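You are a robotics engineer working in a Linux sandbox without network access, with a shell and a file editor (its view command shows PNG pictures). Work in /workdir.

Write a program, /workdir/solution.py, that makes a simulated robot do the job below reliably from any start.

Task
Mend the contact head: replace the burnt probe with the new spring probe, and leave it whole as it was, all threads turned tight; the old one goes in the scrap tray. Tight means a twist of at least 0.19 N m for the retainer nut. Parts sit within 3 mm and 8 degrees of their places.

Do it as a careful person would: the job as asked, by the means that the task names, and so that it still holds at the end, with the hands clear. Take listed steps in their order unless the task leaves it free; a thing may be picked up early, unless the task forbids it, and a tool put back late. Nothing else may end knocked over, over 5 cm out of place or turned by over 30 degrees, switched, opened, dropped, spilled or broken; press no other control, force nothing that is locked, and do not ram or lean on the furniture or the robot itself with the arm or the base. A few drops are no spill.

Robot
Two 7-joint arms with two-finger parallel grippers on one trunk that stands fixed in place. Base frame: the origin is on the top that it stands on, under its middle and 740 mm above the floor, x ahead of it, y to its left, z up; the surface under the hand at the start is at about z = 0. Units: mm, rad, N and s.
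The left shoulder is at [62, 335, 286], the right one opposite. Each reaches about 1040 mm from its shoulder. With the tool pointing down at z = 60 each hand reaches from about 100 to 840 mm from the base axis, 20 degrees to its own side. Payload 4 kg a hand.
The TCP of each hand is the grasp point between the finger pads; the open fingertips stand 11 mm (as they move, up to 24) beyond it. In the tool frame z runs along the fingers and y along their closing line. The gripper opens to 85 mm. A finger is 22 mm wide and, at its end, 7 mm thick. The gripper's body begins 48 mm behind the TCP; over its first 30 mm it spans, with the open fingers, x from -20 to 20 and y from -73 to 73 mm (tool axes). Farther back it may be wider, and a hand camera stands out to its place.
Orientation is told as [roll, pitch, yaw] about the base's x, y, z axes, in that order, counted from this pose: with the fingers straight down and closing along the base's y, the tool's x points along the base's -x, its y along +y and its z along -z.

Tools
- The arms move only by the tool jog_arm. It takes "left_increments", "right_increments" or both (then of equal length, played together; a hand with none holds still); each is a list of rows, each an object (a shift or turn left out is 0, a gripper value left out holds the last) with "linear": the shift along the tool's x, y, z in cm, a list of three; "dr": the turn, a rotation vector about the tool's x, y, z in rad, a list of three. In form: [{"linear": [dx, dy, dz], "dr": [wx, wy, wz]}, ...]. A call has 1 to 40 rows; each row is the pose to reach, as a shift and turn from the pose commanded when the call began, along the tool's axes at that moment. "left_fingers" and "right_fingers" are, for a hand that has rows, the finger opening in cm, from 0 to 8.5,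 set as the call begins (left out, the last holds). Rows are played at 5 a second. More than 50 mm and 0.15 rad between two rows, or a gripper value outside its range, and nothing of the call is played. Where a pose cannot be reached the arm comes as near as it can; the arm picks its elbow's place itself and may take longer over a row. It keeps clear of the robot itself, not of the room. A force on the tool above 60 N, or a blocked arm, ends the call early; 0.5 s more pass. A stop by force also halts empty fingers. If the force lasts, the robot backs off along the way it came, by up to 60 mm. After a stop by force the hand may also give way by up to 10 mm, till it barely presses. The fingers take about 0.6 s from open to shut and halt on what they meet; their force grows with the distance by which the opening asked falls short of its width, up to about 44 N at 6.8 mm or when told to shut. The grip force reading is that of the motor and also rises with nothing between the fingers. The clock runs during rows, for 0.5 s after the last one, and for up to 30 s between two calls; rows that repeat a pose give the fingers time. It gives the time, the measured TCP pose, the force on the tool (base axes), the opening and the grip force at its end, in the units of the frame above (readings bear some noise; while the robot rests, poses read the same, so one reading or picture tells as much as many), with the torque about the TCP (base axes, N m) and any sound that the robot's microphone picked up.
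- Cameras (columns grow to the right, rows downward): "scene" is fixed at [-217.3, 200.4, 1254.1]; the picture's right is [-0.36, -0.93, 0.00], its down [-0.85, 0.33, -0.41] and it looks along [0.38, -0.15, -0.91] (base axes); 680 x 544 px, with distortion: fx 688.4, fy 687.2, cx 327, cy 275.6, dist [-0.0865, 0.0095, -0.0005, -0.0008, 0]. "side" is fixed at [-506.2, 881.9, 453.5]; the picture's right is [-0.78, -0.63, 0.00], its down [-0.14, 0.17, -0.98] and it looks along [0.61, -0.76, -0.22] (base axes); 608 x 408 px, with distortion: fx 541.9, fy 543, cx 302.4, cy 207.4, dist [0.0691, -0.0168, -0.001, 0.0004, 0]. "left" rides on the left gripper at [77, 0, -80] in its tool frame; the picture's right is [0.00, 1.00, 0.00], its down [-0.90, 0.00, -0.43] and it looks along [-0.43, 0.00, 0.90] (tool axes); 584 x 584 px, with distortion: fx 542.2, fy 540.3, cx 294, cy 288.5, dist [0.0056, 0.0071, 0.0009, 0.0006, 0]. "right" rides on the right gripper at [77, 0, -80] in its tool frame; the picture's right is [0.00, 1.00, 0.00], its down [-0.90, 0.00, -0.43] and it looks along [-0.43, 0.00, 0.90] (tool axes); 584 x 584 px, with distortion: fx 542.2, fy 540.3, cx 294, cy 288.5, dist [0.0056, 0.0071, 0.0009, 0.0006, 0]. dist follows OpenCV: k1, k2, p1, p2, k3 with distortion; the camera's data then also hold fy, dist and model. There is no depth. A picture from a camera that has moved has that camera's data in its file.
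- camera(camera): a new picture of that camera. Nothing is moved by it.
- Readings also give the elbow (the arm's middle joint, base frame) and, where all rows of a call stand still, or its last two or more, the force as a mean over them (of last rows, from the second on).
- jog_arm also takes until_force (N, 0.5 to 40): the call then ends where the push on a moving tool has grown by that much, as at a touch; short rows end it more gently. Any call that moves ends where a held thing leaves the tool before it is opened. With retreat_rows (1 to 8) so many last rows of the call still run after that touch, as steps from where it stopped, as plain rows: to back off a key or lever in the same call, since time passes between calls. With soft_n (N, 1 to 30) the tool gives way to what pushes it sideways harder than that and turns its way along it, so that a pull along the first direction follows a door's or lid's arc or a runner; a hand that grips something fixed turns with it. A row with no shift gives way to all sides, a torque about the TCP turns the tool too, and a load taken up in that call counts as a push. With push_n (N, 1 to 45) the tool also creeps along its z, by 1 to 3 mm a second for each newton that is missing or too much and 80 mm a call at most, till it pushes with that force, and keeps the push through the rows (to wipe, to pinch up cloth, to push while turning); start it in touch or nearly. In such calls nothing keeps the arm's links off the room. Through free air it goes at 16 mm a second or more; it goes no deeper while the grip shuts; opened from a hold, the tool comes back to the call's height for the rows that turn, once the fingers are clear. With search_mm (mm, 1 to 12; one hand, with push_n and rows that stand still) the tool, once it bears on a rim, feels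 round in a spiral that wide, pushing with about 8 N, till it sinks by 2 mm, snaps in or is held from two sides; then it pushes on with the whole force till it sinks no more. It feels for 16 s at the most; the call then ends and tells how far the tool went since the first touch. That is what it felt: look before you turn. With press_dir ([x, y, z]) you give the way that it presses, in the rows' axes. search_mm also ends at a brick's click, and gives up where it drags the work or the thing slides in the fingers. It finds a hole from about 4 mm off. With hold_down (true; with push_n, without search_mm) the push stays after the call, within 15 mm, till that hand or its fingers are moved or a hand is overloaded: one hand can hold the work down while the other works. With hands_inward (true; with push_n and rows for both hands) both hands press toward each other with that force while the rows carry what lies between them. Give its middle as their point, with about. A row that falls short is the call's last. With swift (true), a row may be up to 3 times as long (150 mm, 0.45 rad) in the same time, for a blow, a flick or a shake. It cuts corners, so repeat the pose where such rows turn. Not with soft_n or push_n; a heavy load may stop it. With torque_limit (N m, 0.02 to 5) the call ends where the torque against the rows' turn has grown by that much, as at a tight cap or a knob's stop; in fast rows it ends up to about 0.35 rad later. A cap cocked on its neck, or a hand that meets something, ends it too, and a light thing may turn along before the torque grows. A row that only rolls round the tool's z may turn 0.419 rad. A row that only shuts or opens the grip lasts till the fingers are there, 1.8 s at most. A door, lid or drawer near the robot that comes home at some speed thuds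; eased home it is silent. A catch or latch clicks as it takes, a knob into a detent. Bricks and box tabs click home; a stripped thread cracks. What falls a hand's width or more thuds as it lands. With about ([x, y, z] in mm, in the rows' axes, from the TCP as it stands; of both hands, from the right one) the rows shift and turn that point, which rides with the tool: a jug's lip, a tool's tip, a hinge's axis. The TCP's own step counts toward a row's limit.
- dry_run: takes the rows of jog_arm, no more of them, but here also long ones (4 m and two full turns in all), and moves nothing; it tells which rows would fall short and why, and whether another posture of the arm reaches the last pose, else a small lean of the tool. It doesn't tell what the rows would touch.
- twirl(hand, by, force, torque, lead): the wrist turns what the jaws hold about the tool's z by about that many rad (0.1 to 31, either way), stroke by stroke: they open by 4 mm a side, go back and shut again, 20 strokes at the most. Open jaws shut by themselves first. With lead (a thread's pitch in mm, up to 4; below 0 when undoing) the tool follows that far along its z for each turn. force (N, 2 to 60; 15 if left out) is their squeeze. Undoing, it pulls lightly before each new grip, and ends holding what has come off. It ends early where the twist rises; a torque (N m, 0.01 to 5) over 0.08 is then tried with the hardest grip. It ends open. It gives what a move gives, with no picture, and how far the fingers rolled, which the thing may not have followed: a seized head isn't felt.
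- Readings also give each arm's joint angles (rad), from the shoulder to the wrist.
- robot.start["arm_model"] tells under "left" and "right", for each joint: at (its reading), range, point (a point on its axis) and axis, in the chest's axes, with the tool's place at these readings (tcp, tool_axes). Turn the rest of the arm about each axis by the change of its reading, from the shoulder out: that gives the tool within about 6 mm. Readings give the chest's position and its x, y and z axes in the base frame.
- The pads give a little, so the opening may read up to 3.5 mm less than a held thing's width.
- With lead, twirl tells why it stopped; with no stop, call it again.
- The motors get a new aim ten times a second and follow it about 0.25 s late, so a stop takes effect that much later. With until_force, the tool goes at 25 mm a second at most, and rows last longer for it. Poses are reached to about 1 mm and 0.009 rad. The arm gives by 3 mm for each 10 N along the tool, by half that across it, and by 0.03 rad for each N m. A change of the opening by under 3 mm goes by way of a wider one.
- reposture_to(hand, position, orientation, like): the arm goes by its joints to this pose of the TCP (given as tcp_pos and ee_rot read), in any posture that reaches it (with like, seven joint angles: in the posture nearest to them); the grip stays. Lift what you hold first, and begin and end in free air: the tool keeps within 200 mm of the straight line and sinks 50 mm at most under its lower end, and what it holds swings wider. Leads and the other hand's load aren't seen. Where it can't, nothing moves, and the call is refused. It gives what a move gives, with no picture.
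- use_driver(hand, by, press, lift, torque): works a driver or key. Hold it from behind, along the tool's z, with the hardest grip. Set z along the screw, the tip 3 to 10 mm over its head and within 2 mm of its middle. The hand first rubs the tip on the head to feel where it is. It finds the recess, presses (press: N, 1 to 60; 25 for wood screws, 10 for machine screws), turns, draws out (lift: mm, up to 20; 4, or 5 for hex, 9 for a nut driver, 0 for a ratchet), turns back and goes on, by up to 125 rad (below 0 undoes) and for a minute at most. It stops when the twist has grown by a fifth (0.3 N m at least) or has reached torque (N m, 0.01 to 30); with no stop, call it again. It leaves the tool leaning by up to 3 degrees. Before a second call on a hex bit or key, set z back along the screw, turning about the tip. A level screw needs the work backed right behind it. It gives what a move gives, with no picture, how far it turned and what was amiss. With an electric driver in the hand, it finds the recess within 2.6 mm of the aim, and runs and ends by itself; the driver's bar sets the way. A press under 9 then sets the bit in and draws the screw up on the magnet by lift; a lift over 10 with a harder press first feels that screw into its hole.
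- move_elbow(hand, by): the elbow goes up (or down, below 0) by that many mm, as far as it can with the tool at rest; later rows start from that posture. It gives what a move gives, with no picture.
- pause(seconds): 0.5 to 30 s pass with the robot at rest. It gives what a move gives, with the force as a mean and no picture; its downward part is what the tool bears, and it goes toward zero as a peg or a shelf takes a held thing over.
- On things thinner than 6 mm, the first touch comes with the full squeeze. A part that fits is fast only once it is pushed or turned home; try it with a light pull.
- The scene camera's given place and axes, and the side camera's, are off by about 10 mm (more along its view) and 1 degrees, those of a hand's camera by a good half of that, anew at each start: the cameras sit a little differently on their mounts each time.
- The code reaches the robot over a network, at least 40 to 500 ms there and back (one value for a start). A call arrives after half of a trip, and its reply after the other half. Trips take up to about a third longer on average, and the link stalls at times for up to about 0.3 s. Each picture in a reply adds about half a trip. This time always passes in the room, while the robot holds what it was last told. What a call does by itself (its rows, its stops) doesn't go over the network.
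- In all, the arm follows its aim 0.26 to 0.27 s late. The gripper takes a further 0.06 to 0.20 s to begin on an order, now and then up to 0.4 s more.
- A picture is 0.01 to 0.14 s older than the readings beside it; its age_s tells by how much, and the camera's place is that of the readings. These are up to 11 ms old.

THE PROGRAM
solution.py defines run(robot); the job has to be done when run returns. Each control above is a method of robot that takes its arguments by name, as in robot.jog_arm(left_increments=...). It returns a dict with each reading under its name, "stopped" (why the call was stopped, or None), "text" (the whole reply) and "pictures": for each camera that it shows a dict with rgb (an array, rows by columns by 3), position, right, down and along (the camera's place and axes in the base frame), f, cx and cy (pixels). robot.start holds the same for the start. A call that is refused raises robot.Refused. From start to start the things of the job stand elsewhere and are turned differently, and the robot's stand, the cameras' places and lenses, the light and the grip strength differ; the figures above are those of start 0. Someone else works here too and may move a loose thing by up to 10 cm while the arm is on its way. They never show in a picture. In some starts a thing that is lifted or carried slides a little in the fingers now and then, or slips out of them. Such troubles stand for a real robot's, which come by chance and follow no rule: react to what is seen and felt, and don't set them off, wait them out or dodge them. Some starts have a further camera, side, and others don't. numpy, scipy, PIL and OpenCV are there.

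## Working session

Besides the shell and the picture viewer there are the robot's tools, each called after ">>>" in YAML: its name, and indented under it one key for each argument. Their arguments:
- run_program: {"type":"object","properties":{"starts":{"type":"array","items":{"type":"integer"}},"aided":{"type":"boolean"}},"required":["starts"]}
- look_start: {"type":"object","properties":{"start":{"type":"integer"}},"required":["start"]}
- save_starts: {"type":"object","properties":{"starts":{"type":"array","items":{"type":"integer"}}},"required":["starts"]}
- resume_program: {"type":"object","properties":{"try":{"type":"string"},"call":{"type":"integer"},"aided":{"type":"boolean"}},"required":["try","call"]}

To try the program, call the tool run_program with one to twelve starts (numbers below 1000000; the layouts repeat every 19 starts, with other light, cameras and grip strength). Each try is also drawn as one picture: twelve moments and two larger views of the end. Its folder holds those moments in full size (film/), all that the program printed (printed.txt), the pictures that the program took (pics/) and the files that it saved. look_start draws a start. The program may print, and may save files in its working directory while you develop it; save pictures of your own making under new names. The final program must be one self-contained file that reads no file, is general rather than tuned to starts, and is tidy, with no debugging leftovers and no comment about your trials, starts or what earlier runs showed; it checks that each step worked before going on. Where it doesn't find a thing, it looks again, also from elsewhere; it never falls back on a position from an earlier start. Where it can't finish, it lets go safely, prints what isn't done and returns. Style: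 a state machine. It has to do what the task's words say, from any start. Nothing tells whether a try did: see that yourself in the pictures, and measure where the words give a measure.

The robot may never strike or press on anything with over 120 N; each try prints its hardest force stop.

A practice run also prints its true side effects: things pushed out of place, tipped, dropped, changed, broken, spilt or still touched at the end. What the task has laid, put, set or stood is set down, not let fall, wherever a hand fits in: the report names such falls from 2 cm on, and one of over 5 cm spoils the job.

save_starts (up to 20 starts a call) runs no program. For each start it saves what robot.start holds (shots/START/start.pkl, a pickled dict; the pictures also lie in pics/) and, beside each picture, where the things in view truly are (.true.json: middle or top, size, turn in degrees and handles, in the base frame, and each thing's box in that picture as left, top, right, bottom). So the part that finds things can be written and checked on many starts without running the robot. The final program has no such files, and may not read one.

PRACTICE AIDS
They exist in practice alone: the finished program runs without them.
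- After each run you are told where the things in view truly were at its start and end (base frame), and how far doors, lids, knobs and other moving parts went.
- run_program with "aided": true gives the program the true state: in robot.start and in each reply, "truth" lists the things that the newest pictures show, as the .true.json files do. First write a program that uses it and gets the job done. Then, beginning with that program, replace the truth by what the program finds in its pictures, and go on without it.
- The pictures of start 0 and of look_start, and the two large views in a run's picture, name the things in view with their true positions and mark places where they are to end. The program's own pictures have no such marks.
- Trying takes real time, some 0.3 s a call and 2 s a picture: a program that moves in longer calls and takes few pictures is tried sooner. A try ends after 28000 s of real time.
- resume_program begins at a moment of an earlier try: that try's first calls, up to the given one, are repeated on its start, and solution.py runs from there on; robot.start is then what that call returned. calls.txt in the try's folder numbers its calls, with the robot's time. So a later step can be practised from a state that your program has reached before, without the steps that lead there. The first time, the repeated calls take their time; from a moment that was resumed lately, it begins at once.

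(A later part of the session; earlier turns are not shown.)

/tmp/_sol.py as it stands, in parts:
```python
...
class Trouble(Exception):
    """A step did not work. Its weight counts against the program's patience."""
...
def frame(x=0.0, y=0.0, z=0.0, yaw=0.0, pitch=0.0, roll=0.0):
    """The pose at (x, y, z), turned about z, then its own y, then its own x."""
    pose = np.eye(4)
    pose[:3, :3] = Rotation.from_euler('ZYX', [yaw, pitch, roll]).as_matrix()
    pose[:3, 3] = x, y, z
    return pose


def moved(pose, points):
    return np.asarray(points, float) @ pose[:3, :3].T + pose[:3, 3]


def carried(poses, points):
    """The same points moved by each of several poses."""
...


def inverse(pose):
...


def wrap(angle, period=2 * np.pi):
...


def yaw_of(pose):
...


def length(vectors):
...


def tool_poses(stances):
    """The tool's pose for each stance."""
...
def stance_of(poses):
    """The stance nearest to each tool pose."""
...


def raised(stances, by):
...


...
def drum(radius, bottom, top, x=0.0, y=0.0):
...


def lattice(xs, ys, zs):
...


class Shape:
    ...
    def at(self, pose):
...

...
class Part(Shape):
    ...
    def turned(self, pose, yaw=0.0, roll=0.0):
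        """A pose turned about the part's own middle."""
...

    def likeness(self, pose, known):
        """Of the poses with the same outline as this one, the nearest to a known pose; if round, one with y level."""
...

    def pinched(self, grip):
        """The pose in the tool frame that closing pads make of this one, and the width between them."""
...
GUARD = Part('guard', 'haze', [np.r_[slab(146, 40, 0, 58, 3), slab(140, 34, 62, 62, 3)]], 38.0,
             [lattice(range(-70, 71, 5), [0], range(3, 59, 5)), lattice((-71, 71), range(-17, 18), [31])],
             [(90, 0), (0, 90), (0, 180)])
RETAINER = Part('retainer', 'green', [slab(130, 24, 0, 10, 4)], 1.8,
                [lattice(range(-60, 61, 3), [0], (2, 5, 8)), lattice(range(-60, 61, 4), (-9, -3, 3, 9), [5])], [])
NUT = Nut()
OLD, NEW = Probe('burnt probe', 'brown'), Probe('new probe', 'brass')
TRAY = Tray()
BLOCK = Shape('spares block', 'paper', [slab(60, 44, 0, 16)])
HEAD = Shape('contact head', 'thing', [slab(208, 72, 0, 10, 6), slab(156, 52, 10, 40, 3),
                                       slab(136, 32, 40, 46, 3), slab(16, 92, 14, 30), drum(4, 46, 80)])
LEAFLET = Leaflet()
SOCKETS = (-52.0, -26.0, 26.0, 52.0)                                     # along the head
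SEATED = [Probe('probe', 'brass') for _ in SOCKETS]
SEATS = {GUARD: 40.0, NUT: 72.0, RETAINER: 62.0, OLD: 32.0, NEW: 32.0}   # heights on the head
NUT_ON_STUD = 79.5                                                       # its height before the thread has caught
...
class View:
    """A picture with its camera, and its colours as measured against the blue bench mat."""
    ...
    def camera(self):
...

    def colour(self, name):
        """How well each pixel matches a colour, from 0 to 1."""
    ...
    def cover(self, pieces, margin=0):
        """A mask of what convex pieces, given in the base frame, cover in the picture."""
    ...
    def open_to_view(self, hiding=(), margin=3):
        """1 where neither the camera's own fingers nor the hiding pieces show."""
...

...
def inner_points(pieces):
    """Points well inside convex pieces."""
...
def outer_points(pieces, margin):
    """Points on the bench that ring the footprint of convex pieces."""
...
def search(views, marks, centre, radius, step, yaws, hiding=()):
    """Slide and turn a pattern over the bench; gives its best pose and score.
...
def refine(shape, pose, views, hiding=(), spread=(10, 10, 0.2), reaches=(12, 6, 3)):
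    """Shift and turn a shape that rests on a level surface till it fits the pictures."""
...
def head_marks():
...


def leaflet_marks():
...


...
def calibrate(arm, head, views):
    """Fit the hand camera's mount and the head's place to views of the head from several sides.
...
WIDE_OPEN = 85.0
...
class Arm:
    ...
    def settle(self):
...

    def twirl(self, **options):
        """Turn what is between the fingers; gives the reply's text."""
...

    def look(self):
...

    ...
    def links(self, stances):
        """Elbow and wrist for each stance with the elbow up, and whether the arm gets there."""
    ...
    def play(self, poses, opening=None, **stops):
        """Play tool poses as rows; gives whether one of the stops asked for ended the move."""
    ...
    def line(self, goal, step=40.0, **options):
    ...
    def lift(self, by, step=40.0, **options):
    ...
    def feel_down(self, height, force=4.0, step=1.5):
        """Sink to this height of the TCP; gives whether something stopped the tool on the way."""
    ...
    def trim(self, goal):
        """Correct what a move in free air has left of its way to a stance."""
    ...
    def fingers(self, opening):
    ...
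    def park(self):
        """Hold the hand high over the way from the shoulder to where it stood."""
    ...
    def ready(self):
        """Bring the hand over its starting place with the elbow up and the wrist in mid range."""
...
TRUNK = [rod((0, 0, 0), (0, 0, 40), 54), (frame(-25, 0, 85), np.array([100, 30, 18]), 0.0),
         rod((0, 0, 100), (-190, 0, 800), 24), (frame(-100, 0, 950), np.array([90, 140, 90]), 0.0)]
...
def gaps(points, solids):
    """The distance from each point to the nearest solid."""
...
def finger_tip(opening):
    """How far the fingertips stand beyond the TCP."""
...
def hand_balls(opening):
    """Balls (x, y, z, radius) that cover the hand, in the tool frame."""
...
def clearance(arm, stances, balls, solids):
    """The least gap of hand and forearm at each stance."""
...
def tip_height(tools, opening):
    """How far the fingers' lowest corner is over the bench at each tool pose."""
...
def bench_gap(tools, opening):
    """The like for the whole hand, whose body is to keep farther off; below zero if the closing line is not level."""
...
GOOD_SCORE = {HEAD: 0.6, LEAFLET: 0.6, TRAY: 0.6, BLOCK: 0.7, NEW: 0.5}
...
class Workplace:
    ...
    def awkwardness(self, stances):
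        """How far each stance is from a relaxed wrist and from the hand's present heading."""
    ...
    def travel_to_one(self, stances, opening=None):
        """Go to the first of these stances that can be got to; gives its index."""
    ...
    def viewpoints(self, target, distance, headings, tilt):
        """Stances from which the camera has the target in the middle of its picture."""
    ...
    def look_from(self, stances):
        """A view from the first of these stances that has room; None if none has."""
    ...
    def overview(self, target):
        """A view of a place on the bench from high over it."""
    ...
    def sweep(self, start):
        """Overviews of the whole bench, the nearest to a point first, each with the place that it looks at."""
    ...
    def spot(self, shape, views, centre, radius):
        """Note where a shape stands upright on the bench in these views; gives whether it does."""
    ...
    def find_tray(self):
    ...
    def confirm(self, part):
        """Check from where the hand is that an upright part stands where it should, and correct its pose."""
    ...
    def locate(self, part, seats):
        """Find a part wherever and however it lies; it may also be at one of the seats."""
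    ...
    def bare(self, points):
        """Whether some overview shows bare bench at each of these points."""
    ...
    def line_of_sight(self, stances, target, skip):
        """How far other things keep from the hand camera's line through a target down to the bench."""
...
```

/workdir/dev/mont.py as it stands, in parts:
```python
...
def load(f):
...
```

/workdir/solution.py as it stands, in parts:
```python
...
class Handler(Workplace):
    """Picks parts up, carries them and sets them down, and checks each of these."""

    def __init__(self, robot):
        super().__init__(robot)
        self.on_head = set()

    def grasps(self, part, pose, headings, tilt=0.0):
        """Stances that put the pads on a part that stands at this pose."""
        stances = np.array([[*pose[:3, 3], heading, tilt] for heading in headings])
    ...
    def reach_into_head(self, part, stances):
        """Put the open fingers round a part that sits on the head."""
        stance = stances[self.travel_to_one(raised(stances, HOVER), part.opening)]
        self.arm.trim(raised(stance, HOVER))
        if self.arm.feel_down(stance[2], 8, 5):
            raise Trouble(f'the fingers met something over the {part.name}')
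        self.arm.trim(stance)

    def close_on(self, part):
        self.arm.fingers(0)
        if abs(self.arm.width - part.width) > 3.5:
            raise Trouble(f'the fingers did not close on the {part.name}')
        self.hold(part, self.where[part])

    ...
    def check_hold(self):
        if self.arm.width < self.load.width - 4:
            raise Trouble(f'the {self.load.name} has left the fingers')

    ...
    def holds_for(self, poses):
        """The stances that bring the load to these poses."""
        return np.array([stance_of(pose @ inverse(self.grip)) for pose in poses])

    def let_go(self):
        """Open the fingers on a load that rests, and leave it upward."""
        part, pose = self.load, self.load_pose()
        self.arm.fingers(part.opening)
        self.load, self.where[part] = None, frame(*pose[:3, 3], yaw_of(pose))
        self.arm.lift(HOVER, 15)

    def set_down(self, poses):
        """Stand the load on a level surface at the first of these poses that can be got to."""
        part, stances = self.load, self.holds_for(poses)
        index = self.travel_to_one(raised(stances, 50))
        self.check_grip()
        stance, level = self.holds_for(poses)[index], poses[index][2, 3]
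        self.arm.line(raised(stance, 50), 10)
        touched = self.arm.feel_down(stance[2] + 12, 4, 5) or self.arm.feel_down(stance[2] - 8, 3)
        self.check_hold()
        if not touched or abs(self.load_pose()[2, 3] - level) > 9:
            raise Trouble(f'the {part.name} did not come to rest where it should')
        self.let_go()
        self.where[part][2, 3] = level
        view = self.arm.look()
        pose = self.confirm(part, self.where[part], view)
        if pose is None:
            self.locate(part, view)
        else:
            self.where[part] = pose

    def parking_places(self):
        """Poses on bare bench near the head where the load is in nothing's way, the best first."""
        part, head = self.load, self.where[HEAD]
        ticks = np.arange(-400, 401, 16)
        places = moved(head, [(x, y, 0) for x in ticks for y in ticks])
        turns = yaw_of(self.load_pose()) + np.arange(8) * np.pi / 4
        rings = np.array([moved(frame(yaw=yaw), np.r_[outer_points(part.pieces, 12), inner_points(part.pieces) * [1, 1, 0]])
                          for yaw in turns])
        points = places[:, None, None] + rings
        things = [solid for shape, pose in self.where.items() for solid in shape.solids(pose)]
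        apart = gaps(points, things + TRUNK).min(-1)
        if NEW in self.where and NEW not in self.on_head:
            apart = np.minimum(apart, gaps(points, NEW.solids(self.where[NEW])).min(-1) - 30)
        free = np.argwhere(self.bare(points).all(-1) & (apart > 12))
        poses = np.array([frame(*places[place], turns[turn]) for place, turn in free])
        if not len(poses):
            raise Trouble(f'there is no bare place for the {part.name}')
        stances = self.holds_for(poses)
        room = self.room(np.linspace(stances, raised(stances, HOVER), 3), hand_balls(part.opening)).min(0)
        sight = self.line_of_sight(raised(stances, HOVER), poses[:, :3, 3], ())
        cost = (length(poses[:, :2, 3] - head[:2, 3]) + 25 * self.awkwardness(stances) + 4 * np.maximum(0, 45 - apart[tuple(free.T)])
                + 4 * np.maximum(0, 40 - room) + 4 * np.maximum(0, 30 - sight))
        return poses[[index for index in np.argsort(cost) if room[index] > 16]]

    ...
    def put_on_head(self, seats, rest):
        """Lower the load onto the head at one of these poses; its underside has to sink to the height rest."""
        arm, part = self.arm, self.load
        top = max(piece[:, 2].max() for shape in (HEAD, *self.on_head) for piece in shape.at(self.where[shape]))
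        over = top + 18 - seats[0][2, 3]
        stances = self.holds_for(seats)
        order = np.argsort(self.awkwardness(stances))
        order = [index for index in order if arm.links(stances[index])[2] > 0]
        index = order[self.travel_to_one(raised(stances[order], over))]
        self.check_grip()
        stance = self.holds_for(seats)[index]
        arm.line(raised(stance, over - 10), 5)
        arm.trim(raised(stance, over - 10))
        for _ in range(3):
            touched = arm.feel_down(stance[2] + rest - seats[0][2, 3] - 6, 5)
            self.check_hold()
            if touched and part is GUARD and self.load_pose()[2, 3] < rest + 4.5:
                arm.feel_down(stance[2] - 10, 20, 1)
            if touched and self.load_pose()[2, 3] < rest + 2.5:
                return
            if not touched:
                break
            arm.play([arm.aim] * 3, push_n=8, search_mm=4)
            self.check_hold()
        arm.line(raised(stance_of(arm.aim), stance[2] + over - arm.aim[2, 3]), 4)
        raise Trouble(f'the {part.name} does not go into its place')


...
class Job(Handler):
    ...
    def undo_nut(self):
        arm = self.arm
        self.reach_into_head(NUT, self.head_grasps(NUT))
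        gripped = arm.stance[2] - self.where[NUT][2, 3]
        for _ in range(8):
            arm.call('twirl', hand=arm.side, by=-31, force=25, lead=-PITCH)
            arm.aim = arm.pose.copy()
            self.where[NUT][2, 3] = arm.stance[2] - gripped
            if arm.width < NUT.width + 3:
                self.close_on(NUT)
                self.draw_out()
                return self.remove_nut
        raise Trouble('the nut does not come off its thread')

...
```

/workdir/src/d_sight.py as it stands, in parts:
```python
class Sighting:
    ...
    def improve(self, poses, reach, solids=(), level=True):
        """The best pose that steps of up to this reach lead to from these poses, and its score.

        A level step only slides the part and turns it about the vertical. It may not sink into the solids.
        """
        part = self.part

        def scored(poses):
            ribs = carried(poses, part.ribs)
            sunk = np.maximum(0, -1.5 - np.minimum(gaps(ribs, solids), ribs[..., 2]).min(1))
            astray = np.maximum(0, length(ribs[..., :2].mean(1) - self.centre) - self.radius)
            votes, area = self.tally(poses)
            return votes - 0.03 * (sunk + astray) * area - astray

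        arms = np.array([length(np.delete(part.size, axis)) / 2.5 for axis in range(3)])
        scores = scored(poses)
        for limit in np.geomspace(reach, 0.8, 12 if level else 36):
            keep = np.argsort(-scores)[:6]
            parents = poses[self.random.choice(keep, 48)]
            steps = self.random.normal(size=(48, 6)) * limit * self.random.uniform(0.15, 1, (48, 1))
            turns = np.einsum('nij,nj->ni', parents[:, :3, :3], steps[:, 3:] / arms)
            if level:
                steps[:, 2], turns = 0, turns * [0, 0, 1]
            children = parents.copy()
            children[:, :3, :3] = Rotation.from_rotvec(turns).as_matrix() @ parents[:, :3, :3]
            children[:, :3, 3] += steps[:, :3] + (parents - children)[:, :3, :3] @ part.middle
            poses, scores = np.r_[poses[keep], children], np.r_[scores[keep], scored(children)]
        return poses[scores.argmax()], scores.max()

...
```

```bash
cd /workdir; mkdir -p /tmp/new; cat > /tmp/new/h_hand.py <<'E'
# ---------------------------------------------------------------- handling parts

HOVER = 70.0     # the height over a grasp from which a part is looked at
PITCH = 1.25     # of the nut's thread


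class Handler(Workplace):
    """Picks parts up, carries them and sets them down, and checks each of these."""

    def __init__(self, robot):
        super().__init__(robot)
        self.on_head = set()
        self.socket = 0.0        # where along the head the burnt probe sits
        self.shunned = []        # places on the bench that have proved unfit for a part
        self.fumbles = 0         # troubles since the fingers last got hold of a part

    def seat(self, part, turn=0.0):
        return self.where[HEAD] @ frame(self.socket if part in (OLD, NEW) else 0, 0, SEATS[part], turn)

    def mount(self, part, top=None):
        """Note that a part sits on the head, with its top at its proper height or at this one."""
        self.where[part] = self.seat(part)
        if top:
            self.where[part][2, 3] = top - part.size[2]
        self.on_head.add(part)

    def head_top(self):
        return max(piece[:, 2].max() for shape in (HEAD, *self.on_head) for piece in shape.at(self.where[shape]))

    def feel_top(self, pose, point):
        """The height at which the shut fingers meet something near a point of a part; lower than it if they don't."""
        tip = finger_tip(0)
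        stances = np.array([[*moved(pose, point) + [0, 0, tip], yaw_of(pose) + turn * np.pi / 2, 0] for turn in range(4)])
        stances = stances[np.argsort(self.awkwardness(stances))]
        stance = stances[self.travel_to_one(raised(stances, HOVER), 0)]
        self.arm.feel_for(stance[2], 12)
        height = self.arm.stance[2] - tip
        self.arm.line(raised(stance, HOVER), 15)
        return height

    def feel_guard_on_head(self):
        """The heights felt over the two ends of the guard's seat."""
        return np.array([self.feel_top(self.seat(GUARD), [x, 0, GUARD.size[2]]) for x in (-50, 50)])

    # Taking

    def grasps(self, part, tilt=0.0):
        """The stances with room that put the pads on an upright part, the easiest first."""
        pose, mounted = self.where[part], part in self.on_head
        count = 24 if part is NUT or part.round and not mounted else 2
        stances = np.array([[*pose[:3, 3], yaw_of(pose) + turn, tilt] for turn in np.arange(count) * 2 * np.pi / count])
        stances[:, 2] += part.tips + 11 * abs(np.sin(tilt)) + 6 * np.cos(tilt)
        stances[:, :3] -= (finger_tip(part.width) - 6) * tool_poses(stances)[:, :3, 2]
        skip = [HEAD, *self.on_head] if mounted else [part]
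        room = self.room(np.linspace(stances, raised(stances, HOVER), 4), hand_balls(part.opening), skip).min(0)
        sight = self.line_of_sight(raised(stances, HOVER), moved(pose, part.middle), skip)
        cost = self.awkwardness(stances) + 0.4 * np.maximum(0, 15 - room) + 0.15 * np.maximum(0, 15 - sight)
        if not part.round:
            cost += 2 * self.awkwardness(stance_of(self.seat(part) @ inverse(pose) @ tool_poses(stances)))
        return stances[[index for index in np.argsort(cost) if room[index] > 2]]

    def take(self, part, tilt=0.0):
        """Take an upright part off the head or the bench."""
        stances = self.grasps(part, tilt)
        stance = stances[self.travel_to_one(raised(stances, HOVER), part.opening)]
        if part not in self.on_head:
            before = self.where[part]
            self.confirm(part)
            stance[:2] += self.where[part][:2, 3] - before[:2, 3]
            stance[3] += 0 if part.round else wrap(yaw_of(self.where[part]) - yaw_of(before))
        self.reach_down(part, stance)
        if part is NUT and part in self.on_head:
            self.unscrew()
        self.close_on(part)
        self.draw_out()

    def reach_down(self, part, stance):
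        """Bring the open fingers from over a part down round it."""
        self.arm.line(raised(stance, HOVER), 5)
        self.arm.trim(raised(stance, HOVER))
        if self.arm.feel_down(stance[2], 6, 5):
            raise Trouble(f'the fingers met something over the {part.name}')
        self.arm.trim(stance)

    def unscrew(self):
        """Turn the nut between the fingers till it is off its thread."""
        arm, pose = self.arm, self.where[NUT]
        gripped = arm.stance[2] - pose[2, 3]
        for _ in range(6):
            arm.twirl(by=-31, force=25, lead=-PITCH)
            pose[2, 3] = arm.stance[2] - gripped
            if arm.width < NUT.width + 3:
                return
        raise Trouble('the nut does not come off its thread')

    def close_on(self, part):
        self.arm.fingers(0)
        grip, axis = part.pinched(inverse(self.arm.pose) @ self.where[part])
        if abs(self.arm.width - part.size[axis]) > 3.5:
            raise Trouble(f'the fingers did not close on the {part.name}')
        self.load, self.grip, self.span, self.fumbles = part, grip, part.size[axis], 0
        self.on_head.discard(part)
        del self.where[part]

    def load_pose(self):
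        return self.arm.pose @ self.grip

    def holding(self):
        return self.arm.width > self.span - 4

    def check_hold(self):
        if not self.holding():
            raise Trouble(f'the {self.load.name} has left the fingers')

    def draw_out(self):
        """Lift the load straight up, clear of the head if it is at the head; let it be if it sticks."""
        part, corners = self.load, moved(self.load_pose(), self.load.corners)
        at_head = gaps(moved(self.load_pose(), part.filling) * [1, 1, 0], HEAD.solids(self.where[HEAD])).min() < 5
        rise = max(6.0, (self.head_top() + 4 if at_head else 16) - corners[:, 2].min())
        if self.arm.lift(rise, 4, until_force=20):
            self.release(8)
            raise Trouble(f'the {part.name} does not come free')
        self.arm.lift(14, 10)
        self.check_hold()

    # Setting down

    def holds_for(self, poses):
        """The stances that bring the load to these poses."""
        return stance_of(poses @ inverse(self.grip))

    def bring_over(self, poses, height):
        """Carry the load to this height over the first of these poses that can be got to; gives that pose."""
        pose = poses[self.travel_to_one(raised(self.holds_for(poses), height))]
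        self.check_hold()
        return pose

    def release(self, by):
        part, self.load = self.load, None
        self.where[part] = self.load_pose()
        self.arm.fingers(min(WIDE_OPEN, self.span + by))

    def let_go(self):
        """Open the fingers on a load that rests, and leave it upward."""
        self.release(FINGER_PLAY)
        self.arm.lift(HOVER, 15)

    def set_down(self, pose):
        """Lower the load from over a pose on a level surface till it rests there, and leave it."""
        part, stance = self.load, self.holds_for(pose)
        touched = self.arm.feel_for(stance[2], 25)
        self.check_hold()
        if not touched or self.arm.stance[2] > stance[2] + 9:
            self.shunned.append(pose[:3, 3])
            raise Trouble(f'the {part.name} did not come to rest where it should')
        reached = self.load_pose()
        self.let_go()
        self.where[part] = frame(yaw=yaw_of(reached @ inverse(pose))) @ pose
        self.where[part][:2, 3] = reached[:2, 3]

    def parking_places(self, rest):
        """Poses like this one on bare bench near the head where the load is in nothing's way, the best first."""
        part, head = self.load, self.where[HEAD]
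        ticks = np.arange(-400, 401, 16)
        places = moved(head, lattice(ticks, ticks, [0]))
        for place in self.shunned:
            places = places[length(places[:, :2] - place[:2]) > 50]
        turns = np.array([frame(yaw=self.arm.stance[3] - self.holds_for(rest)[3] + yaw) @ rest
                          for yaw in np.arange(8) * np.pi / 4])
        rings = np.array([np.r_[outer_points(part.at(turn), 12), inner_points(part.at(turn)) * [1, 1, 0]] for turn in turns])
        points = places[:, None, None] + rings
        apart = gaps(points, TRUNK + [solid for shape, pose in self.where.items() for solid in shape.solids(pose)]).min(-1)
        if NEW in self.where and NEW not in self.on_head:
            apart = np.minimum(apart, gaps(points, NEW.solids(self.where[NEW])).min(-1) - 30)
        place, turn = np.nonzero(self.bare(points).all(-1) & (apart > 12))
        poses = turns[turn]
        poses[:, :3, 3] += places[place]
        stances = self.holds_for(poses)
        room = self.room(np.linspace(stances, raised(stances, HOVER), 3), hand_balls(self.span + FINGER_PLAY)).min(0)
        sight = self.line_of_sight(raised(stances, HOVER), places[place], ())
        cost = (length(places[place] - head[:3, 3]) + 25 * self.awkwardness(stances)
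                + 4 * (np.maximum(0, 45 - apart[place, turn]) + np.maximum(0, 40 - room) + np.maximum(0, 30 - sight)))
        return poses[[index for index in np.argsort(cost) if room[index] > 16]]

    def put_on_head(self, turns, rest):
        """Lower the load onto the head, turned by one of these angles; its underside has to sink to the height rest."""
        arm, part = self.arm, self.load
        seats = np.array([self.seat(part, turn) for turn in turns])
        seats[:, 2, 3] = rest
        cost = self.awkwardness(self.holds_for(seats)) + (0 if part.round else 10 * np.asarray(turns))
        over = self.head_top() + 8 - rest
        stance = self.holds_for(self.bring_over(seats[np.argsort(cost)], over + 10))
        arm.line(raised(stance, over), 5)
        arm.trim(raised(stance, over))
        for _ in range(3):
            if not arm.feel_down(stance[2] - 6, 5):
                break
            if part is GUARD and arm.stance[2] < stance[2] + 4.5:
                arm.feel_down(stance[2] - 10, 20, 1)
            self.check_hold()
            if arm.stance[2] < stance[2] + 2.5:
                return
            arm.play([arm.aim] * 3, push_n=8, search_mm=4)
        self.check_hold()
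        raise Trouble(f'the {part.name} does not go into its place')


E
cat > /tmp/new/h_keep.py <<'E'
# ---------------------------------------------------------------- retrieving parts that have fallen or moved

def landing(part, grips, span, wanted):
    """For each grip the first of a part's rests that leaves this gap under the hand: its rank, its pose and the gap."""
    rests = np.array([part.turned(rest, spin) for rest in part.rests for spin in (0, np.pi)])
    gap = np.array([bench_gap(rest @ inverse(grips), span) for rest in rests])
    first = np.minimum(gap, wanted).argmax(0)
    return first // 2, rests[first], np.take_along_axis(gap, first[None], 0)[0]


class Retriever(Handler):
    """Finds a part that is not where it should be and stands it up again, in several turns if need be."""

    def __init__(self, robot):
        super().__init__(robot)
        self.random = np.random.default_rng(0)

    def find(self, part):
        """Find out where and how a part lies, and whether it sits on the head."""
        seat = self.seat(part)
        self.on_head.discard(part)
        if part is GUARD and length(moved(self.where[part], part.middle)[:2] - seat[:2, 3]) < 90:
            last = self.where.pop(part)
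            try:
                tops = self.feel_guard_on_head()
            finally:
                self.where[part] = last
            if np.all(np.abs(tops - SEATS[part] - part.size[2] - 3) < 6):
                return self.mount(part, tops.mean())
        self.locate(part, {GUARD: [], NUT: [seat, seat @ frame(z=NUT_ON_STUD - SEATS[NUT])]}.get(part, [seat]))
        pose = self.where[part]
        offset = inverse(seat) @ pose
        if length(offset[:2, 3]) < 4 and abs(offset[2, 3]) < 12 and offset[2, 2] > 0.98:
            self.mount(part, self.feel_top(seat, [0, 0, 28]) if part is NUT else None)
        elif part is GUARD and abs(pose[2, 2]) > 0.98 and self.on_bench(part):
            pose = part.likeness(pose, np.eye(4))
            open_on_top = self.feel_top(pose, [0, 0, part.size[2]]) < part.size[2] - 6
            self.where[part] = part.turned(pose, roll=np.pi * open_on_top)

    def on_bench(self, part):
        return moved(self.where[part], part.corners)[:, 2].min() < 2.5

    def in_tray(self, part):
        middle = moved(inverse(self.where[TRAY]) @ self.where[part], part.middle)
        return bool(np.all(np.abs(middle) < [57, 42, 32]))

    def stands_free(self, part):
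        """Whether a part stands upright on the bench with room to grasp it; if so, its pose is set level."""
        pose = self.where[part]
        if pose[2, 2] < 0.99 or not self.on_bench(part):
            return False
        self.where[part] = frame(*moved(pose, part.middle)[:2], 0, yaw_of(pose))
        return len(self.grasps(part)) > 0

    def pinches_at(self, part, pose, heading, play):
        """Random pinches of a part at one heading, the best first: their costs, their stances and the opening."""
        count, level = 500, tool_poses([*moved(pose, part.middle), heading, 0])
        grip, axis = part.pinched(inverse(level) @ pose)
        squared, span = level @ grip, part.size[axis]
        holds, tip, opening = moved(squared, part.holds[axis]), finger_tip(span), min(WIDE_OPEN, span + play)
        stances = np.c_[self.random.choice(holds, count), np.full(count, heading), self.random.uniform(-0.9, 1.15, count)]
        pads = self.random.uniform([-9, 0, tip - 28], [9, 0, tip], (count, 3))
        stances[:, :3] -= np.einsum('nij,nj->ni', tool_poses(stances)[:, :3, :3], pads)
        stances[:, 2] += np.maximum(0, 1.8 - tip_height(tool_poses(stances), span))
        tools = tool_poses(stances)

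        x, _, z = np.moveaxis(carried(inverse(tools), holds), -1, 0)
        contact = np.clip(np.minimum.reduce([11 - np.abs(x), tip - z, z - tip + 36]), 0, 4).sum(1)
        x, _, z = np.moveaxis(carried(inverse(tools), moved(squared, part.filling)), -1, 0)
        in_palm = ((np.abs(x) < 20) & (z < tip - 40)).any(1)
        rank, _, gap = landing(part, inverse(tools) @ squared, span, 1.5)
        usable = (contact > 4) & ~in_palm & (gap >= 1.5) & (bench_gap(tools, span) > 1.5) & (self.arm.links(stances)[2] > 0)
        cost = 100 * rank + 30 / np.sqrt(1 + contact) + np.maximum(0, 5 - gap) + self.awkwardness(stances)

        best = [index for index in np.argsort(cost) if usable[index]][:120]
        stances, ways = stances[best], np.linspace(stances[best], raised(stances[best], HOVER), 5)
        room = np.minimum(self.room(ways, hand_balls(opening), [part]).min(0), self.room(stances, hand_balls(span), [part]))
        own = clearance(self.arm, ways, hand_balls(opening), part.solids(pose)).min(0)
        cost = cost[best] + 0.5 * np.maximum(0, 12 - room) + 0.3 * (FINGER_PLAY - play)
        best = [index for index in np.argsort(cost) if room[index] > 1.5 and own[index] > 0]
        return cost[best], stances[best], opening

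    def pinches(self, part, pose):
        """The best set of pinches for bringing a part at a pose nearer to standing upright."""
        if part.round and abs(pose[2, 2]) > 0.95:
            headings = np.arange(16) * np.pi / 8
        else:
            headings = [np.arctan2(pose[0, axis], -pose[1, axis]) + turn
                        for axis in (1, 2) if abs(pose[2, axis]) < 0.45 for turn in (0, np.pi)]
        sets = [self.pinches_at(part, pose, heading, play) for heading in headings for play in (FINGER_PLAY, 10)]
        return min([found for found in sets if len(found[0])], key=lambda found: found[0][0], default=([np.inf], [], 0))

    def put_aside(self):
        """Set the load down on free bench as near to upright as the grip allows, fit for the next turn if one is due."""
        part = self.load
        rank, rest, _ = landing(part, self.grip[None], self.span, 0.0)
        places = self.parking_places(rest[0])
        if rank[0]:
            places = np.array(sorted(places[:300:15], key=lambda pose: self.pinches(part, pose)[0][0]))
        if not len(places):
            raise Trouble(f'there is no bare place for the {part.name}')
        self.set_down(self.bring_over(places, 50))

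    def tumble(self, part):
        """Pinch a part as it lies and put it aside; gives whether there was a pinch for it."""
        _, stances, opening = self.pinches(part, self.where[part])
        if len(stances):
            self.shunned.append(moved(self.where[part], part.middle))
            self.reach_down(part, stances[self.travel_to_one(raised(stances, HOVER), opening)])
            self.close_on(part)
            self.draw_out()
            self.put_aside()
        return len(stances) > 0

    def nudge(self, part):
        """Push a part toward open bench with the shut fingers."""
        count, balls, filling = 1500, hand_balls(0), moved(self.where[part], part.filling)
        angles, headings = self.random.uniform(0, 2 * np.pi, (2, count))
        ways = np.c_[np.cos(angles), np.sin(angles), np.zeros((count, 3))]
        points = self.random.choice(filling, count) + self.random.uniform([-5, -5, -12], [5, 5, -4], (count, 3))
        touches = np.c_[points[:, :2], np.maximum(points[:, 2], 2) + finger_tip(0), headings, np.zeros(count)]
        starts, ends = touches - ways * self.random.uniform(15, 60, (count, 1)), touches + ways * 25
        room = np.minimum(self.room(np.linspace(starts, raised(starts, HOVER), 5), balls).min(0) - 3,
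                          self.room(np.linspace(starts, ends, 8), balls, [part]).min(0))
        solids = self.solids([part])
        freedom = sum(np.minimum(gaps(filling[::3] + ways[:, None, :3] * shift, solids).min(1), 30) for shift in (8, 20, 40))
        cost = 3 * self.awkwardness(starts) + 0.2 * length(ends - starts) - freedom
        best = [index for index in np.argsort(cost) if room[index] > 2]
        index = best[self.travel_to_one(raised(starts[best], HOVER), 0)]
        self.reach_down(part, starts[index])
        self.arm.line(ends[index], 4, until_force=8)
        self.arm.lift(HOVER, 10)

    def free_hand(self):
        """End up with an empty hand over everything."""
        arm = self.arm
        arm.settle()
        arm.aim = tool_poses(arm.stance)
        if self.load and self.holding():
            self.draw_out()
            self.put_aside()
        else:
            if self.load:
                self.where[self.load], self.load = self.load_pose(), None
            arm.fingers(min(WIDE_OPEN, arm.width + 8))
        arm.rise(220)

    def retrieve(self, part):
        """Find a part and get it to where it can be taken, unless it is the burnt probe and lies in the tray."""
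        stubborn = self.fumbles % 3 == 0 and self.fumbles > 0
        for _ in range(8):
            self.find(part)
            if part in self.on_head or part is OLD and self.in_tray(part) or self.stands_free(part) and not stubborn:
                return
            if stubborn or not self.tumble(part):
                self.nudge(part)
            stubborn = False
            self.arm.rise(220)
        raise Trouble(f'the {part.name} cannot be stood up', weight=4)


E
cat > /tmp/new/i_job.py <<'E'
# ---------------------------------------------------------------- the job

TIGHT = 0.19     # N m
PATIENCE = 20    # the weight of troubles after which the job is given up

# The states in their order, each with the part that it handles.
STEPS = {'find_head': None, 'ready_arms': None, 'survey': None, 'calibrate_camera': None, 'find_tray_and_spare': None,
         'remove_guard': GUARD, 'remove_nut': NUT, 'remove_retainer': RETAINER, 'find_burnt_probe': None,
         'scrap_burnt_probe': OLD, 'fit_new_probe': NEW, 'fit_retainer': RETAINER, 'fit_nut': NUT,
         'tighten_nut': NUT, 'fit_guard': GUARD, 'withdraw': None}


class Job(Retriever):
    """The state machine. Each state does one step, checks it and names the next state.

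    A trouble in any state leads to recover, and from there back to that state.
    """

    def __init__(self, robot):
        super().__init__(robot)
        self.interrupted = None

    def run(self):
        state, patience = self.find_head, PATIENCE
        while state:
            try:
                state = state()
            except (Trouble, self.robot.Refused) as trouble:
                print(f'Trouble: {trouble}.')
                self.interrupted = self.interrupted if state == self.recover else state
                self.fumbles += 1
                patience -= getattr(trouble, 'weight', 1)
                state = self.recover if patience > 0 else self.give_up

    def recover(self):
        self.free_hand()
        part = STEPS[self.interrupted.__name__]
        if part:
            self.retrieve(part)
        return self.interrupted

    def give_up(self):
        def leave_it_below():
            if self.load:
                self.arm.feel_down(0, 4, 3)
                self.let_go()
            self.arm.rise()

        for way_out in (self.free_hand, leave_it_below):
            try:
                way_out()
            except (Trouble, self.robot.Refused) as trouble:
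                print(f'Trouble: {trouble}.')
        names = list(STEPS)
        print('Not done:', ', '.join(names[names.index(self.interrupted.__name__):]).replace('_', ' '))

    # Getting to know the bench

    def first_views(self):
        """Batches of views for finding the head: those at hand, one past the raised arms, then of the whole bench."""
        arms = {arm.side: arm for arm in (self.arm, self.idle)}
        if not self.interrupted:
            yield [View(picture, arms.get(name)) for name, picture in self.robot.start['pictures'].items() if name != 'side']
        for arm in arms.values():
            arm.park()
        yield [View(self.robot.camera(camera='scene')['pictures']['scene'])]
        self.arm.ready()
        for view, _ in self.sweep(self.arm.home[:3]):
            yield [view]

    def find_head(self):
        self.where = {}
        for views in self.first_views():
            pose, score = max((search([view], head_marks(), (400, 0), 640, 5, np.arange(0, np.pi, 0.1)) for view in views),
                              key=lambda found: found[1])
            if score > GOOD_SCORE[HEAD]:
                self.place_head(pose)
                return self.ready_arms
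        raise Trouble('the contact head is not to be seen', weight=10)

    def place_head(self, pose):
        """Note the pose of the whole head with all that sits on it."""
        self.where[HEAD] = pose
        for probe, socket in zip(SEATED, SOCKETS):
            self.where[probe] = pose @ frame(socket, 0, SEATS[OLD])
        self.on_head = set(SEATED)
        for part in (RETAINER, NUT, GUARD):
            self.mount(part)

    def find_leaflet(self):
        views = self.overviews
        pose, score = search(views, leaflet_marks(), self.where[HEAD][:2, 3], 420, 10, np.arange(0, 2 * np.pi, 0.07))
        if score > GOOD_SCORE[LEAFLET]:
            self.where[LEAFLET] = refine(LEAFLET, pose, views, (), (30, 30, 0.1), (24, 10, 4))[0]

    def ready_arms(self):
        self.idle.park()
        self.arm.ready()
        return self.survey

    def survey(self):
        rough = self.where[HEAD]
        self.overviews = []
        for along in (0, -220, 220):
            self.overview(moved(rough, [along, 0, 0]))
        if not self.overviews:
            raise Trouble('the hand cannot get over the contact head', weight=5)
        head, score = search(self.overviews, head_marks(), rough[:2, 3], 100, 3, np.arange(0, np.pi, 0.04))
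        if score < GOOD_SCORE[HEAD]:
            if self.interrupted:
                raise Trouble('the contact head is not where it seemed to be', weight=5)
            self.interrupted = self.survey
            return self.find_head
        self.place_head(head)
        self.find_leaflet()
        return self.calibrate_camera

    def calibrate_camera(self):
        head, views = self.where[HEAD], []
        azimuth = self.arm.azimuth(head[:3, 3])
        twists = sorted(wrap(yaw_of(head) + (np.arange(8) + 0.4 * self.fumbles) * np.pi / 4 - azimuth))
        for index, twist in enumerate(twists):
            kinds = [(0.44, 290, 10), (0.0, 215, 30)][::1 if index % 2 else -1] + [(0.2, 290, 10), (-0.3, 240, 30)]
            views.append(self.look_from(np.concatenate([
                self.viewpoints(moved(head, [0, 0, z]), distance, [azimuth + twist], tilt) for tilt, distance, z in kinds])))
        views = [view for view in views if view]
        head, share = calibrate(self.arm, head, self.overviews + views)
        if len(views) < 3 or share < 0.7:
            raise Trouble('the head does not look as it should', weight=3)
        self.place_head(head)
        self.overviews += views
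        self.find_leaflet()
        return self.find_tray_and_spare

    def find_tray_and_spare(self):
        centre = self.where[HEAD][:2, 3]
        if not self.spot(TRAY, self.overviews, centre, 420):
            self.find_tray()
        self.spot(BLOCK, self.overviews, centre, 420)
        if not self.spot(NEW, self.overviews, centre, 420):
            self.where[NEW] = self.where[HEAD]
            self.locate(NEW, [])
        return self.remove_guard

    # Opening the head

    def remove(self, part):
        if part in self.on_head:
            self.take(part)
            self.put_aside()
            self.confirm(part)

    def remove_guard(self):
        self.remove(GUARD)
        return self.remove_nut

    def remove_nut(self):
        self.remove(NUT)
        return self.remove_retainer

    def remove_retainer(self):
        self.remove(RETAINER)
        return self.find_burnt_probe

    def brass_at_sockets(self):
        """How much brass shows at each socket of the open head, from one side after another."""
        head = self.where[HEAD]
        headings = yaw_of(head) + np.pi / 2 + np.array([0, np.pi, 0.5, np.pi + 0.5, -0.5, np.pi - 0.5])
        stances = self.viewpoints(moved(head, [0, 0, 60]), 190, headings, 0.0)
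        for stance in stances[np.argsort(self.awkwardness(stances) + [0, 0, 1, 1, 1, 1])]:
            view = self.look_from(stance[None])
            if view:
                brass, shown = view.colour('brass'), view.open_to_view()
                masks = [view.cover([moved(head, drum(5, 48, 62, x))]) * shown for x in SOCKETS]
                yield np.array([(brass * mask).sum() / max(mask.sum(), 1) for mask in masks])

    def find_burnt_probe(self):
        for brass in self.brass_at_sockets():
            if brass.min() < 0.4 * np.sort(brass)[1]:
                self.socket, burnt = SOCKETS[brass.argmin()], SEATED[brass.argmin()]
                self.on_head.remove(burnt)
                del self.where[burnt]
                self.mount(OLD)
                return self.scrap_burnt_probe
        raise Trouble('no probe stands out as burnt', weight=8)

    def tray_places(self, grip):
        """Poses in the tray that the burnt probe can be stood at in this grip, the best first."""
        tray = self.where[TRAY]
        poses = np.array([tray @ frame(x, y, TRAY.FLOOR, turn) for x in (0, -15, 15, -30, 30) for y in (0, -12, 12)
                          for turn in np.arange(24) * np.pi / 12])
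        stances = stance_of(poses @ inverse(grip))
        room = self.room(np.linspace(stances, raised(stances, HOVER), 3), hand_balls(OLD.opening)).min(0)
        cost = length(poses[:, :2, 3] - tray[:2, 3]) / 10 + self.awkwardness(stances) + 0.5 * np.maximum(0, 14 - room)
        return poses[[index for index in np.argsort(cost) if room[index] > 6]]

    def tilt_for_tray(self):
        """The least tilt of the hand with which it can both take the burnt probe and stand it in the tray."""
        for tilt in (0.0, 0.2, -0.2, 0.35, -0.35, 0.5, -0.5):
            for stance in self.grasps(OLD, tilt)[:1]:
                if len(self.tray_places(inverse(tool_poses(stance)) @ self.where[OLD])) >= 12:
                    return tilt
        raise Trouble('the scrap tray is out of reach', weight=4)

    def scrap_burnt_probe(self):
        if self.in_tray(OLD):
            return self.fit_new_probe
        self.find_tray()
        self.take(OLD, self.tilt_for_tray())
        for _ in range(3):
            tray = self.where[TRAY][:2, 3]
            place = self.bring_over(self.tray_places(self.grip), 50)
            if not self.spot(TRAY, [self.arm.look()], tray, 60):
                self.find_tray()
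            if length(self.where[TRAY][:2, 3] - tray) < 8:
                self.set_down(place)
                self.confirm(OLD)
                return self.scrap_burnt_probe
        raise Trouble('the scrap tray does not stay in its place')

    # Closing the head

    def fit(self, part):
        """Take a part, put it into its seat and leave it there."""
        self.take(part)
        self.put_on_head((0, np.pi), SEATS[part])
        self.let_go()
        self.mount(part)

    def fit_new_probe(self):
        self.fit(NEW)
        index = SOCKETS.index(self.socket)
        if not any(brass[index] > 0.6 * np.median(brass) for brass in self.brass_at_sockets()):
            raise Trouble('the new probe is not in its socket')
        return self.fit_retainer

    def fit_retainer(self):
        self.fit(RETAINER)
        seat = self.where[RETAINER]
        pose, share = refine(RETAINER, seat, [self.arm.look()])
        if share < 0.5 or length(pose[:2, 3] - seat[:2, 3]) > 3:
            raise Trouble('the retainer is not in its seat')
        return self.fit_nut

    def fit_nut(self):
        self.take(NUT)
        self.put_on_head(np.arange(12) * np.pi / 6, NUT_ON_STUD)
        return self.tighten_nut

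    def nut_resists(self):
        """Whether the nut between the fingers stands a twist that is well over tight."""
        arm = self.arm
        arm.fingers(0)
        stopped = arm.play([arm.aim @ frame(yaw=0.01 * row) for row in range(1, 31)], torque_limit=1.3 * TIGHT)
        twist = abs(arm.moment[2])
        arm.fingers(NUT.width + 10)
        return 'torque' in stopped or twist > 1.1 * TIGHT

    def tighten_nut(self):
        if self.load is not NUT:
            return self.fit_nut
        self.load = None
        self.mount(NUT)
        if not any('stopped' in self.arm.twirl(by=31, force=15, lead=PITCH, torque=1.6 * TIGHT) and self.nut_resists()
                   for _ in range(6)):
            raise Trouble('the nut does not get tight')
        self.arm.lift(HOVER, 15)
        if abs(self.feel_top(self.seat(NUT), [0, 0, NUT.size[2]]) - SEATS[NUT] - NUT.size[2]) > 1.8:
            raise Trouble('the nut is not down on the retainer')
        return self.fit_guard

    def fit_guard(self):
        self.fit(GUARD)
        if np.abs(self.feel_guard_on_head() - SEATS[GUARD] - GUARD.size[2]).max() > 1.8:
            raise Trouble('the guard is not down in its seat')
        return self.withdraw

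    def withdraw(self):
        self.arm.rise()


def run(robot):
    Job(robot).run()
E
cat /tmp/o1 /tmp/o2
```

```text
guard nut 57 single 0.17 0.09 [217.1 292.4] multi 0.03 0.02 [307.3  52.   86.8]
guard nut 58 single 0.18 0.09 [ 270.9 -149. ] multi 0.02 0.01 [434.1 222.4 134.4]
guard nut 59 single 0.00 0.00 [203.3  26.4] multi 0.01 0.01 [ 417.7 -113.2   83. ]
guard nut 60 single 0.06 0.03 [571.6 -15.6] multi 0.06 0.03 [893.8 -20.2  88.1]
guard nut 61 single 0.01 0.00 [596.5 -22.7] multi 0.00 0.00 [588.  150.1   0. ]
guard nut 62 single 0.20 0.10 [ 246.8 -200.8] multi -0.31 -0.16 [-212.1 -143.    73. ]
guard nut 63 single 0.05 0.03 [466.1 -39.5] multi 0.00 0.00 [511.9 154.3 120.9]
guard nut 64 single 0.00 0.00 [ 300.7 -207.1] multi 0.04 0.02 [ 288.6 -357.6   73. ]
guard nut 65 single 0.11 0.05 [138.2 348. ] multi 0.05 0.02 [263.8 253.2  74.4]
guard nut 67 single 0.04 0.02 [ 318.  -210.2] multi 0.07 0.04 [284.3 255.7  91.8]
guard burnt 59 single 0.22 0.11 [ 276.  -174.3] multi 0.01 0.00 [ 225.2 -258.4   21.7]
guard burnt 60 single 0.38 0.19 [727.8  19. ] multi 0.16 0.08 [720.8 -54.   36.9]
guard burnt 61 single 0.02 0.01 [606.1   1.1] multi -0.07 -0.03 [ 651.5 -149.2   73. ]
guard burnt 62 single 0.16 0.08 [ 337.4 -251.2] multi 0.02 0.01 [ 374.9 -261.1   57.6]
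guard burnt 63 single 0.41 0.20 [630.1 -37.4] multi -0.00 -0.00 [717.6  37.2  54. ]
guard burnt 64 single 0.41 0.21 [ 233.5 -167.6] multi 0.07 0.04 [ 244.5 -198.1   23.4]
nut guard 57 single 0.00 0.00 [ 394.1 -174.7] multi 0.02 0.01 [426.8  16.5  31.1]
nut guard 58 single 0.00 0.00 [374.3 -65.7] multi 0.00 0.00 [60.9 20.9  0. ]
nut guard 59 single 0.00 0.00 [111.3  61.7] multi 0.00 0.00 [ 61.2 -20.1   0. ]
nut guard 60 single 0.05 0.05 [870.  -24.5] multi 0.00 0.00 [661.9 -21.1  19.9]
nut guard 61 single 0.00 0.00 [ 614.6 -199.6] multi 0.00 0.00 [ 554.3 -209.9   60.3]
nut guard 62 single -0.60 -0.31 [ 349.9 -197.7] multi 0.00 0.00 [ 370.4 -296.    19.8]
nut guard 63 single 0.00 0.00 [180.4 -42.9] multi 0.00 0.00 [459.5 -21.7  75.3]
nut guard 64 single 0.19 0.09 [247.8 267.3] multi 0.00 0.00 [38.4 44.3  7.1]
nut guard 65 single 0.96 0.64 [550.5 182.4] multi 0.59 0.30 [435.5 157.3  26.5]
nut guard 66 single 0.00 0.00 [472.8 131.8] multi 0.00 0.00 [381.7   0.3  34.3]
nut guard 67 single 0.19 0.09 [279.9 216. ] multi 0.04 0.02 [513.  -30.8  31.5]
nut guard 68 single 0.00 0.00 [ 365.7 -159.9] multi 0.00 0.00 [247.4 -24.1  81.6]
burnt guard 57 single 0.00 0.00 [ 417.2 -215. ] multi 0.00 0.00 [414.   22.4   0. ]
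burnt guard 58 single 0.00 0.00 [371.1 -61.3] multi 0.00 0.00 [53.1 31.6  0. ]
burnt guard 59 single 0.00 0.00 [244.9 -33. ] multi 0.00 0.00 [ 61.1 -32.8   0. ]
burnt guard 60 single 0.00 0.00 [ 608. -329.] multi 0.00 0.00 [627.9 -34.9  62.4]
/workdir/dev/t4.py:13: RuntimeWarning: invalid value encountered in divide
  print(name[:5],other[:5],run[-2:],'single %.2f %.2f'%(one.match(p1),np.divide(*one.tally([p1])[:,0])),p1[:2,3],'multi %.2f %.2f'%(S.match(pose),np.divide(*S.tally([pose])[:,0])),pose[:3,3],flush=True)
burnt guard 61 single 0.00 0.00 [ 561.5 -272.9] multi 0.00 nan [ 909.8 -170.9    6. ]
burnt guard 62 single 0.00 0.00 [ 556.2 -184.2] multi 0.00 0.00 [ 286.  -253.    75.2]
burnt guard 63 single 0.00 0.00 [ 469.4 -294.6] multi 0.00 0.00 [524.4  12.6  61.1]
burnt guard 64 single 0.00 0.00 [280.9 -24.4] multi 0.00 0.00 [41.8 46.2  0. ]
burnt guard 65 single 0.00 0.00 [417.6  21.5] multi 0.00 0.00 [416.8 134.2  -0. ]
burnt guard 66 single 0.00 0.00 [472.8 126.8] multi 0.00 0.00 [508.7 129.8  32.2]
burnt guard 67 single 0.00 0.00 [ 473.  -154.2] multi 0.00 0.00 [544.2   2.1   0. ]
burnt guard 68 single 0.00 0.00 [ 363.1 -155.2] multi 0.00 0.00 [267.2 -36.8  47.2]
nut 57 err [-0.7 -0.  -1.2] tilt 1/0 z 90 match 0.53 0.27 19.8s seen
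nut 58 err [ 0.1  0.1 -0.5] tilt 2/0 z 90 match 0.56 0.28 18.2s seen
nut 59 err [-0.9  0.4 -0. ] tilt 90/90 z 12 match 0.81 0.70 19.3s seen
nut 60 err [ 0.2 -0.1  0.6] tilt 67/67 z 11 match 0.85 0.52 14.0s seen
nut 61 err [ 0.2  0.4 -0.5] tilt 180/180 z 12 match 0.80 0.71 21.3s seen
nut 62 err [-0.3 -0.3  0. ] tilt 90/90 z 12 match 0.81 0.67 16.8s seen
nut 63 err [0.3 0.4 0.6] tilt 67/67 z 11 match 0.90 0.71 19.3s seen
nut 64 err [-0.3 -0.  -0.5] tilt 0/0 z 12 match 0.82 0.78 15.2s seen
nut 65 err [ 0.2  0.1 -1. ] tilt 3/0 z 90 match 0.68 0.34 21.0s seen
nut 67 err [0.4 0.4 0. ] tilt 90/90 z 12 match 0.89 0.71 16.9s seen
burnt 59 err [ 1.  -0.3  0. ] tilt 0/0 z 23 match 0.30 0.26 12.2s seen
burnt 60 err [-1.5  0.7  0. ] tilt 90/90 z 6 match 0.69 0.62 17.8s seen
burnt 61 err [ 0.  -0.2  0. ] tilt 90/90 z 6 match 0.36 0.31 16.1s seen
burnt 62 err [-0.2  0.4 -1.2] tilt 2/0 z 69 match 0.69 0.46 11.3s seen
burnt 63 err [ 0.5 -0.5  0. ] tilt 90/90 z 6 match 0.41 0.37 18.8s seen
burnt 64 err [-0.7  1.  -1.8] tilt 82/80 z 10 match 0.38 0.31 16.4s seen
new p 59 err [-0.3 -0.2  0. ] tilt 90/90 z 6 match 0.56 0.48 16.1s seen
new p 61 err [0.5 1.  0. ] tilt 90/90 z 6 match 0.47 0.42 15.7s seen
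new p 62 err [-0.6 -0.   0. ] tilt 90/90 z 6 match 0.54 0.50 17.7s seen
new p 63 err [-0.4  0.2 -0.9] tilt 1/0 z 69 match 0.79 0.58 12.6s seen
nut 57 err [ 130.7 -152.7  -78.5] tilt 0/0 z 90 match 0.00 0.00 1.1s seen
nut 58 err [ 146.3 -206.1  -78.5] tilt 0/0 z 90 match 0.00 0.00 1.2s seen
nut 59 err [-1.2  0.8  0. ] tilt 90/90 z 12 match 0.93 0.73 1.1s seen
nut 60 err [-12.8   6.    0.5] tilt 0/67 z 11 match 0.39 0.21 1.1s seen
nut 61 err [ 0.1 -0.1 -0.5] tilt 180/180 z 12 match 0.84 0.74 1.1s seen
nut 62 err [192.9  36.4  -0.5] tilt 0/90 z 12 match 0.00 0.00 1.1s seen
nut 63 err [-0.1  0.4  0.6] tilt 67/67 z 11 match 0.91 0.64 1.1s seen
nut 64 err [ 70.7 321.8  -0.5] tilt 0/0 z 12 match 0.00 0.00 1.1s seen
nut 65 err [224.2  39.  -78.5] tilt 0/0 z 90 match 0.00 0.00 1.0s seen
nut 67 err [ 1.  -0.1  0. ] tilt 90/90 z 12 match 0.93 0.79 1.2s seen
burnt 59 err [-0.5 -0.5  0. ] tilt 0/0 z 23 match 0.22 0.20 0.6s seen
burnt 60 err [-2.6  0.7  0. ] tilt 90/90 z 6 match 0.61 0.54 0.3s seen
burnt 61 err [-11.9  -1.7  17. ] tilt 0/90 z 6 match 0.76 0.74 0.3s seen
burnt 62 err [ -4.1   2.1 -46. ] tilt 0/0 z 69 match 0.92 0.82 0.3s seen
burnt 63 err [1.4 0.8 0. ] tilt 90/90 z 6 match 0.36 0.34 0.3s seen
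burnt 64 err [  1.2 -10.2  13. ] tilt 0/80 z 10 match 0.75 0.73 0.4s seen
new p 59 err [0.3 1.  0. ] tilt 90/90 z 6 match 0.62 0.57 0.4s seen
new p 61 err [0.8 1.1 0. ] tilt 90/90 z 6 match 0.25 0.21 0.6s seen
new p 62 err [-0.6  0.2  0. ] tilt 90/90 z 6 match 0.49 0.45 0.6s seen
new p 63 err [ -1.1   2.6 -46. ] tilt 0/0 z 69 match 0.65 0.40 0.4s seen
retai 59 err [-0.3 -0.6  0. ] tilt 0/180 z 5 match 0.97 0.94 0.1s seen
retai 60 err [ 0.2 -0.1  0. ] tilt 0/180 z 5 match 0.97 0.94 0.2s seen
retai 61 err [-0.6 -0.3  0. ] tilt 0/0 z 5 match 0.96 0.91 0.2s seen
retai 62 err [-0.6 -0.3  0. ] tilt 0/0 z 5 match 0.96 0.91 0.3s seen
retai 63 err [-0.2 -0.2  0. ] tilt 0/0 z 5 match 0.99 0.95 0.2s seen
retai 64 err [0.5 0.8 0. ] tilt 0/0 z 5 match 0.97 0.94 0.3s seen
retai 67 err [  1.6   9.  -62. ] tilt 0/0 z 67 match 0.98 0.94 0.3s seen
```

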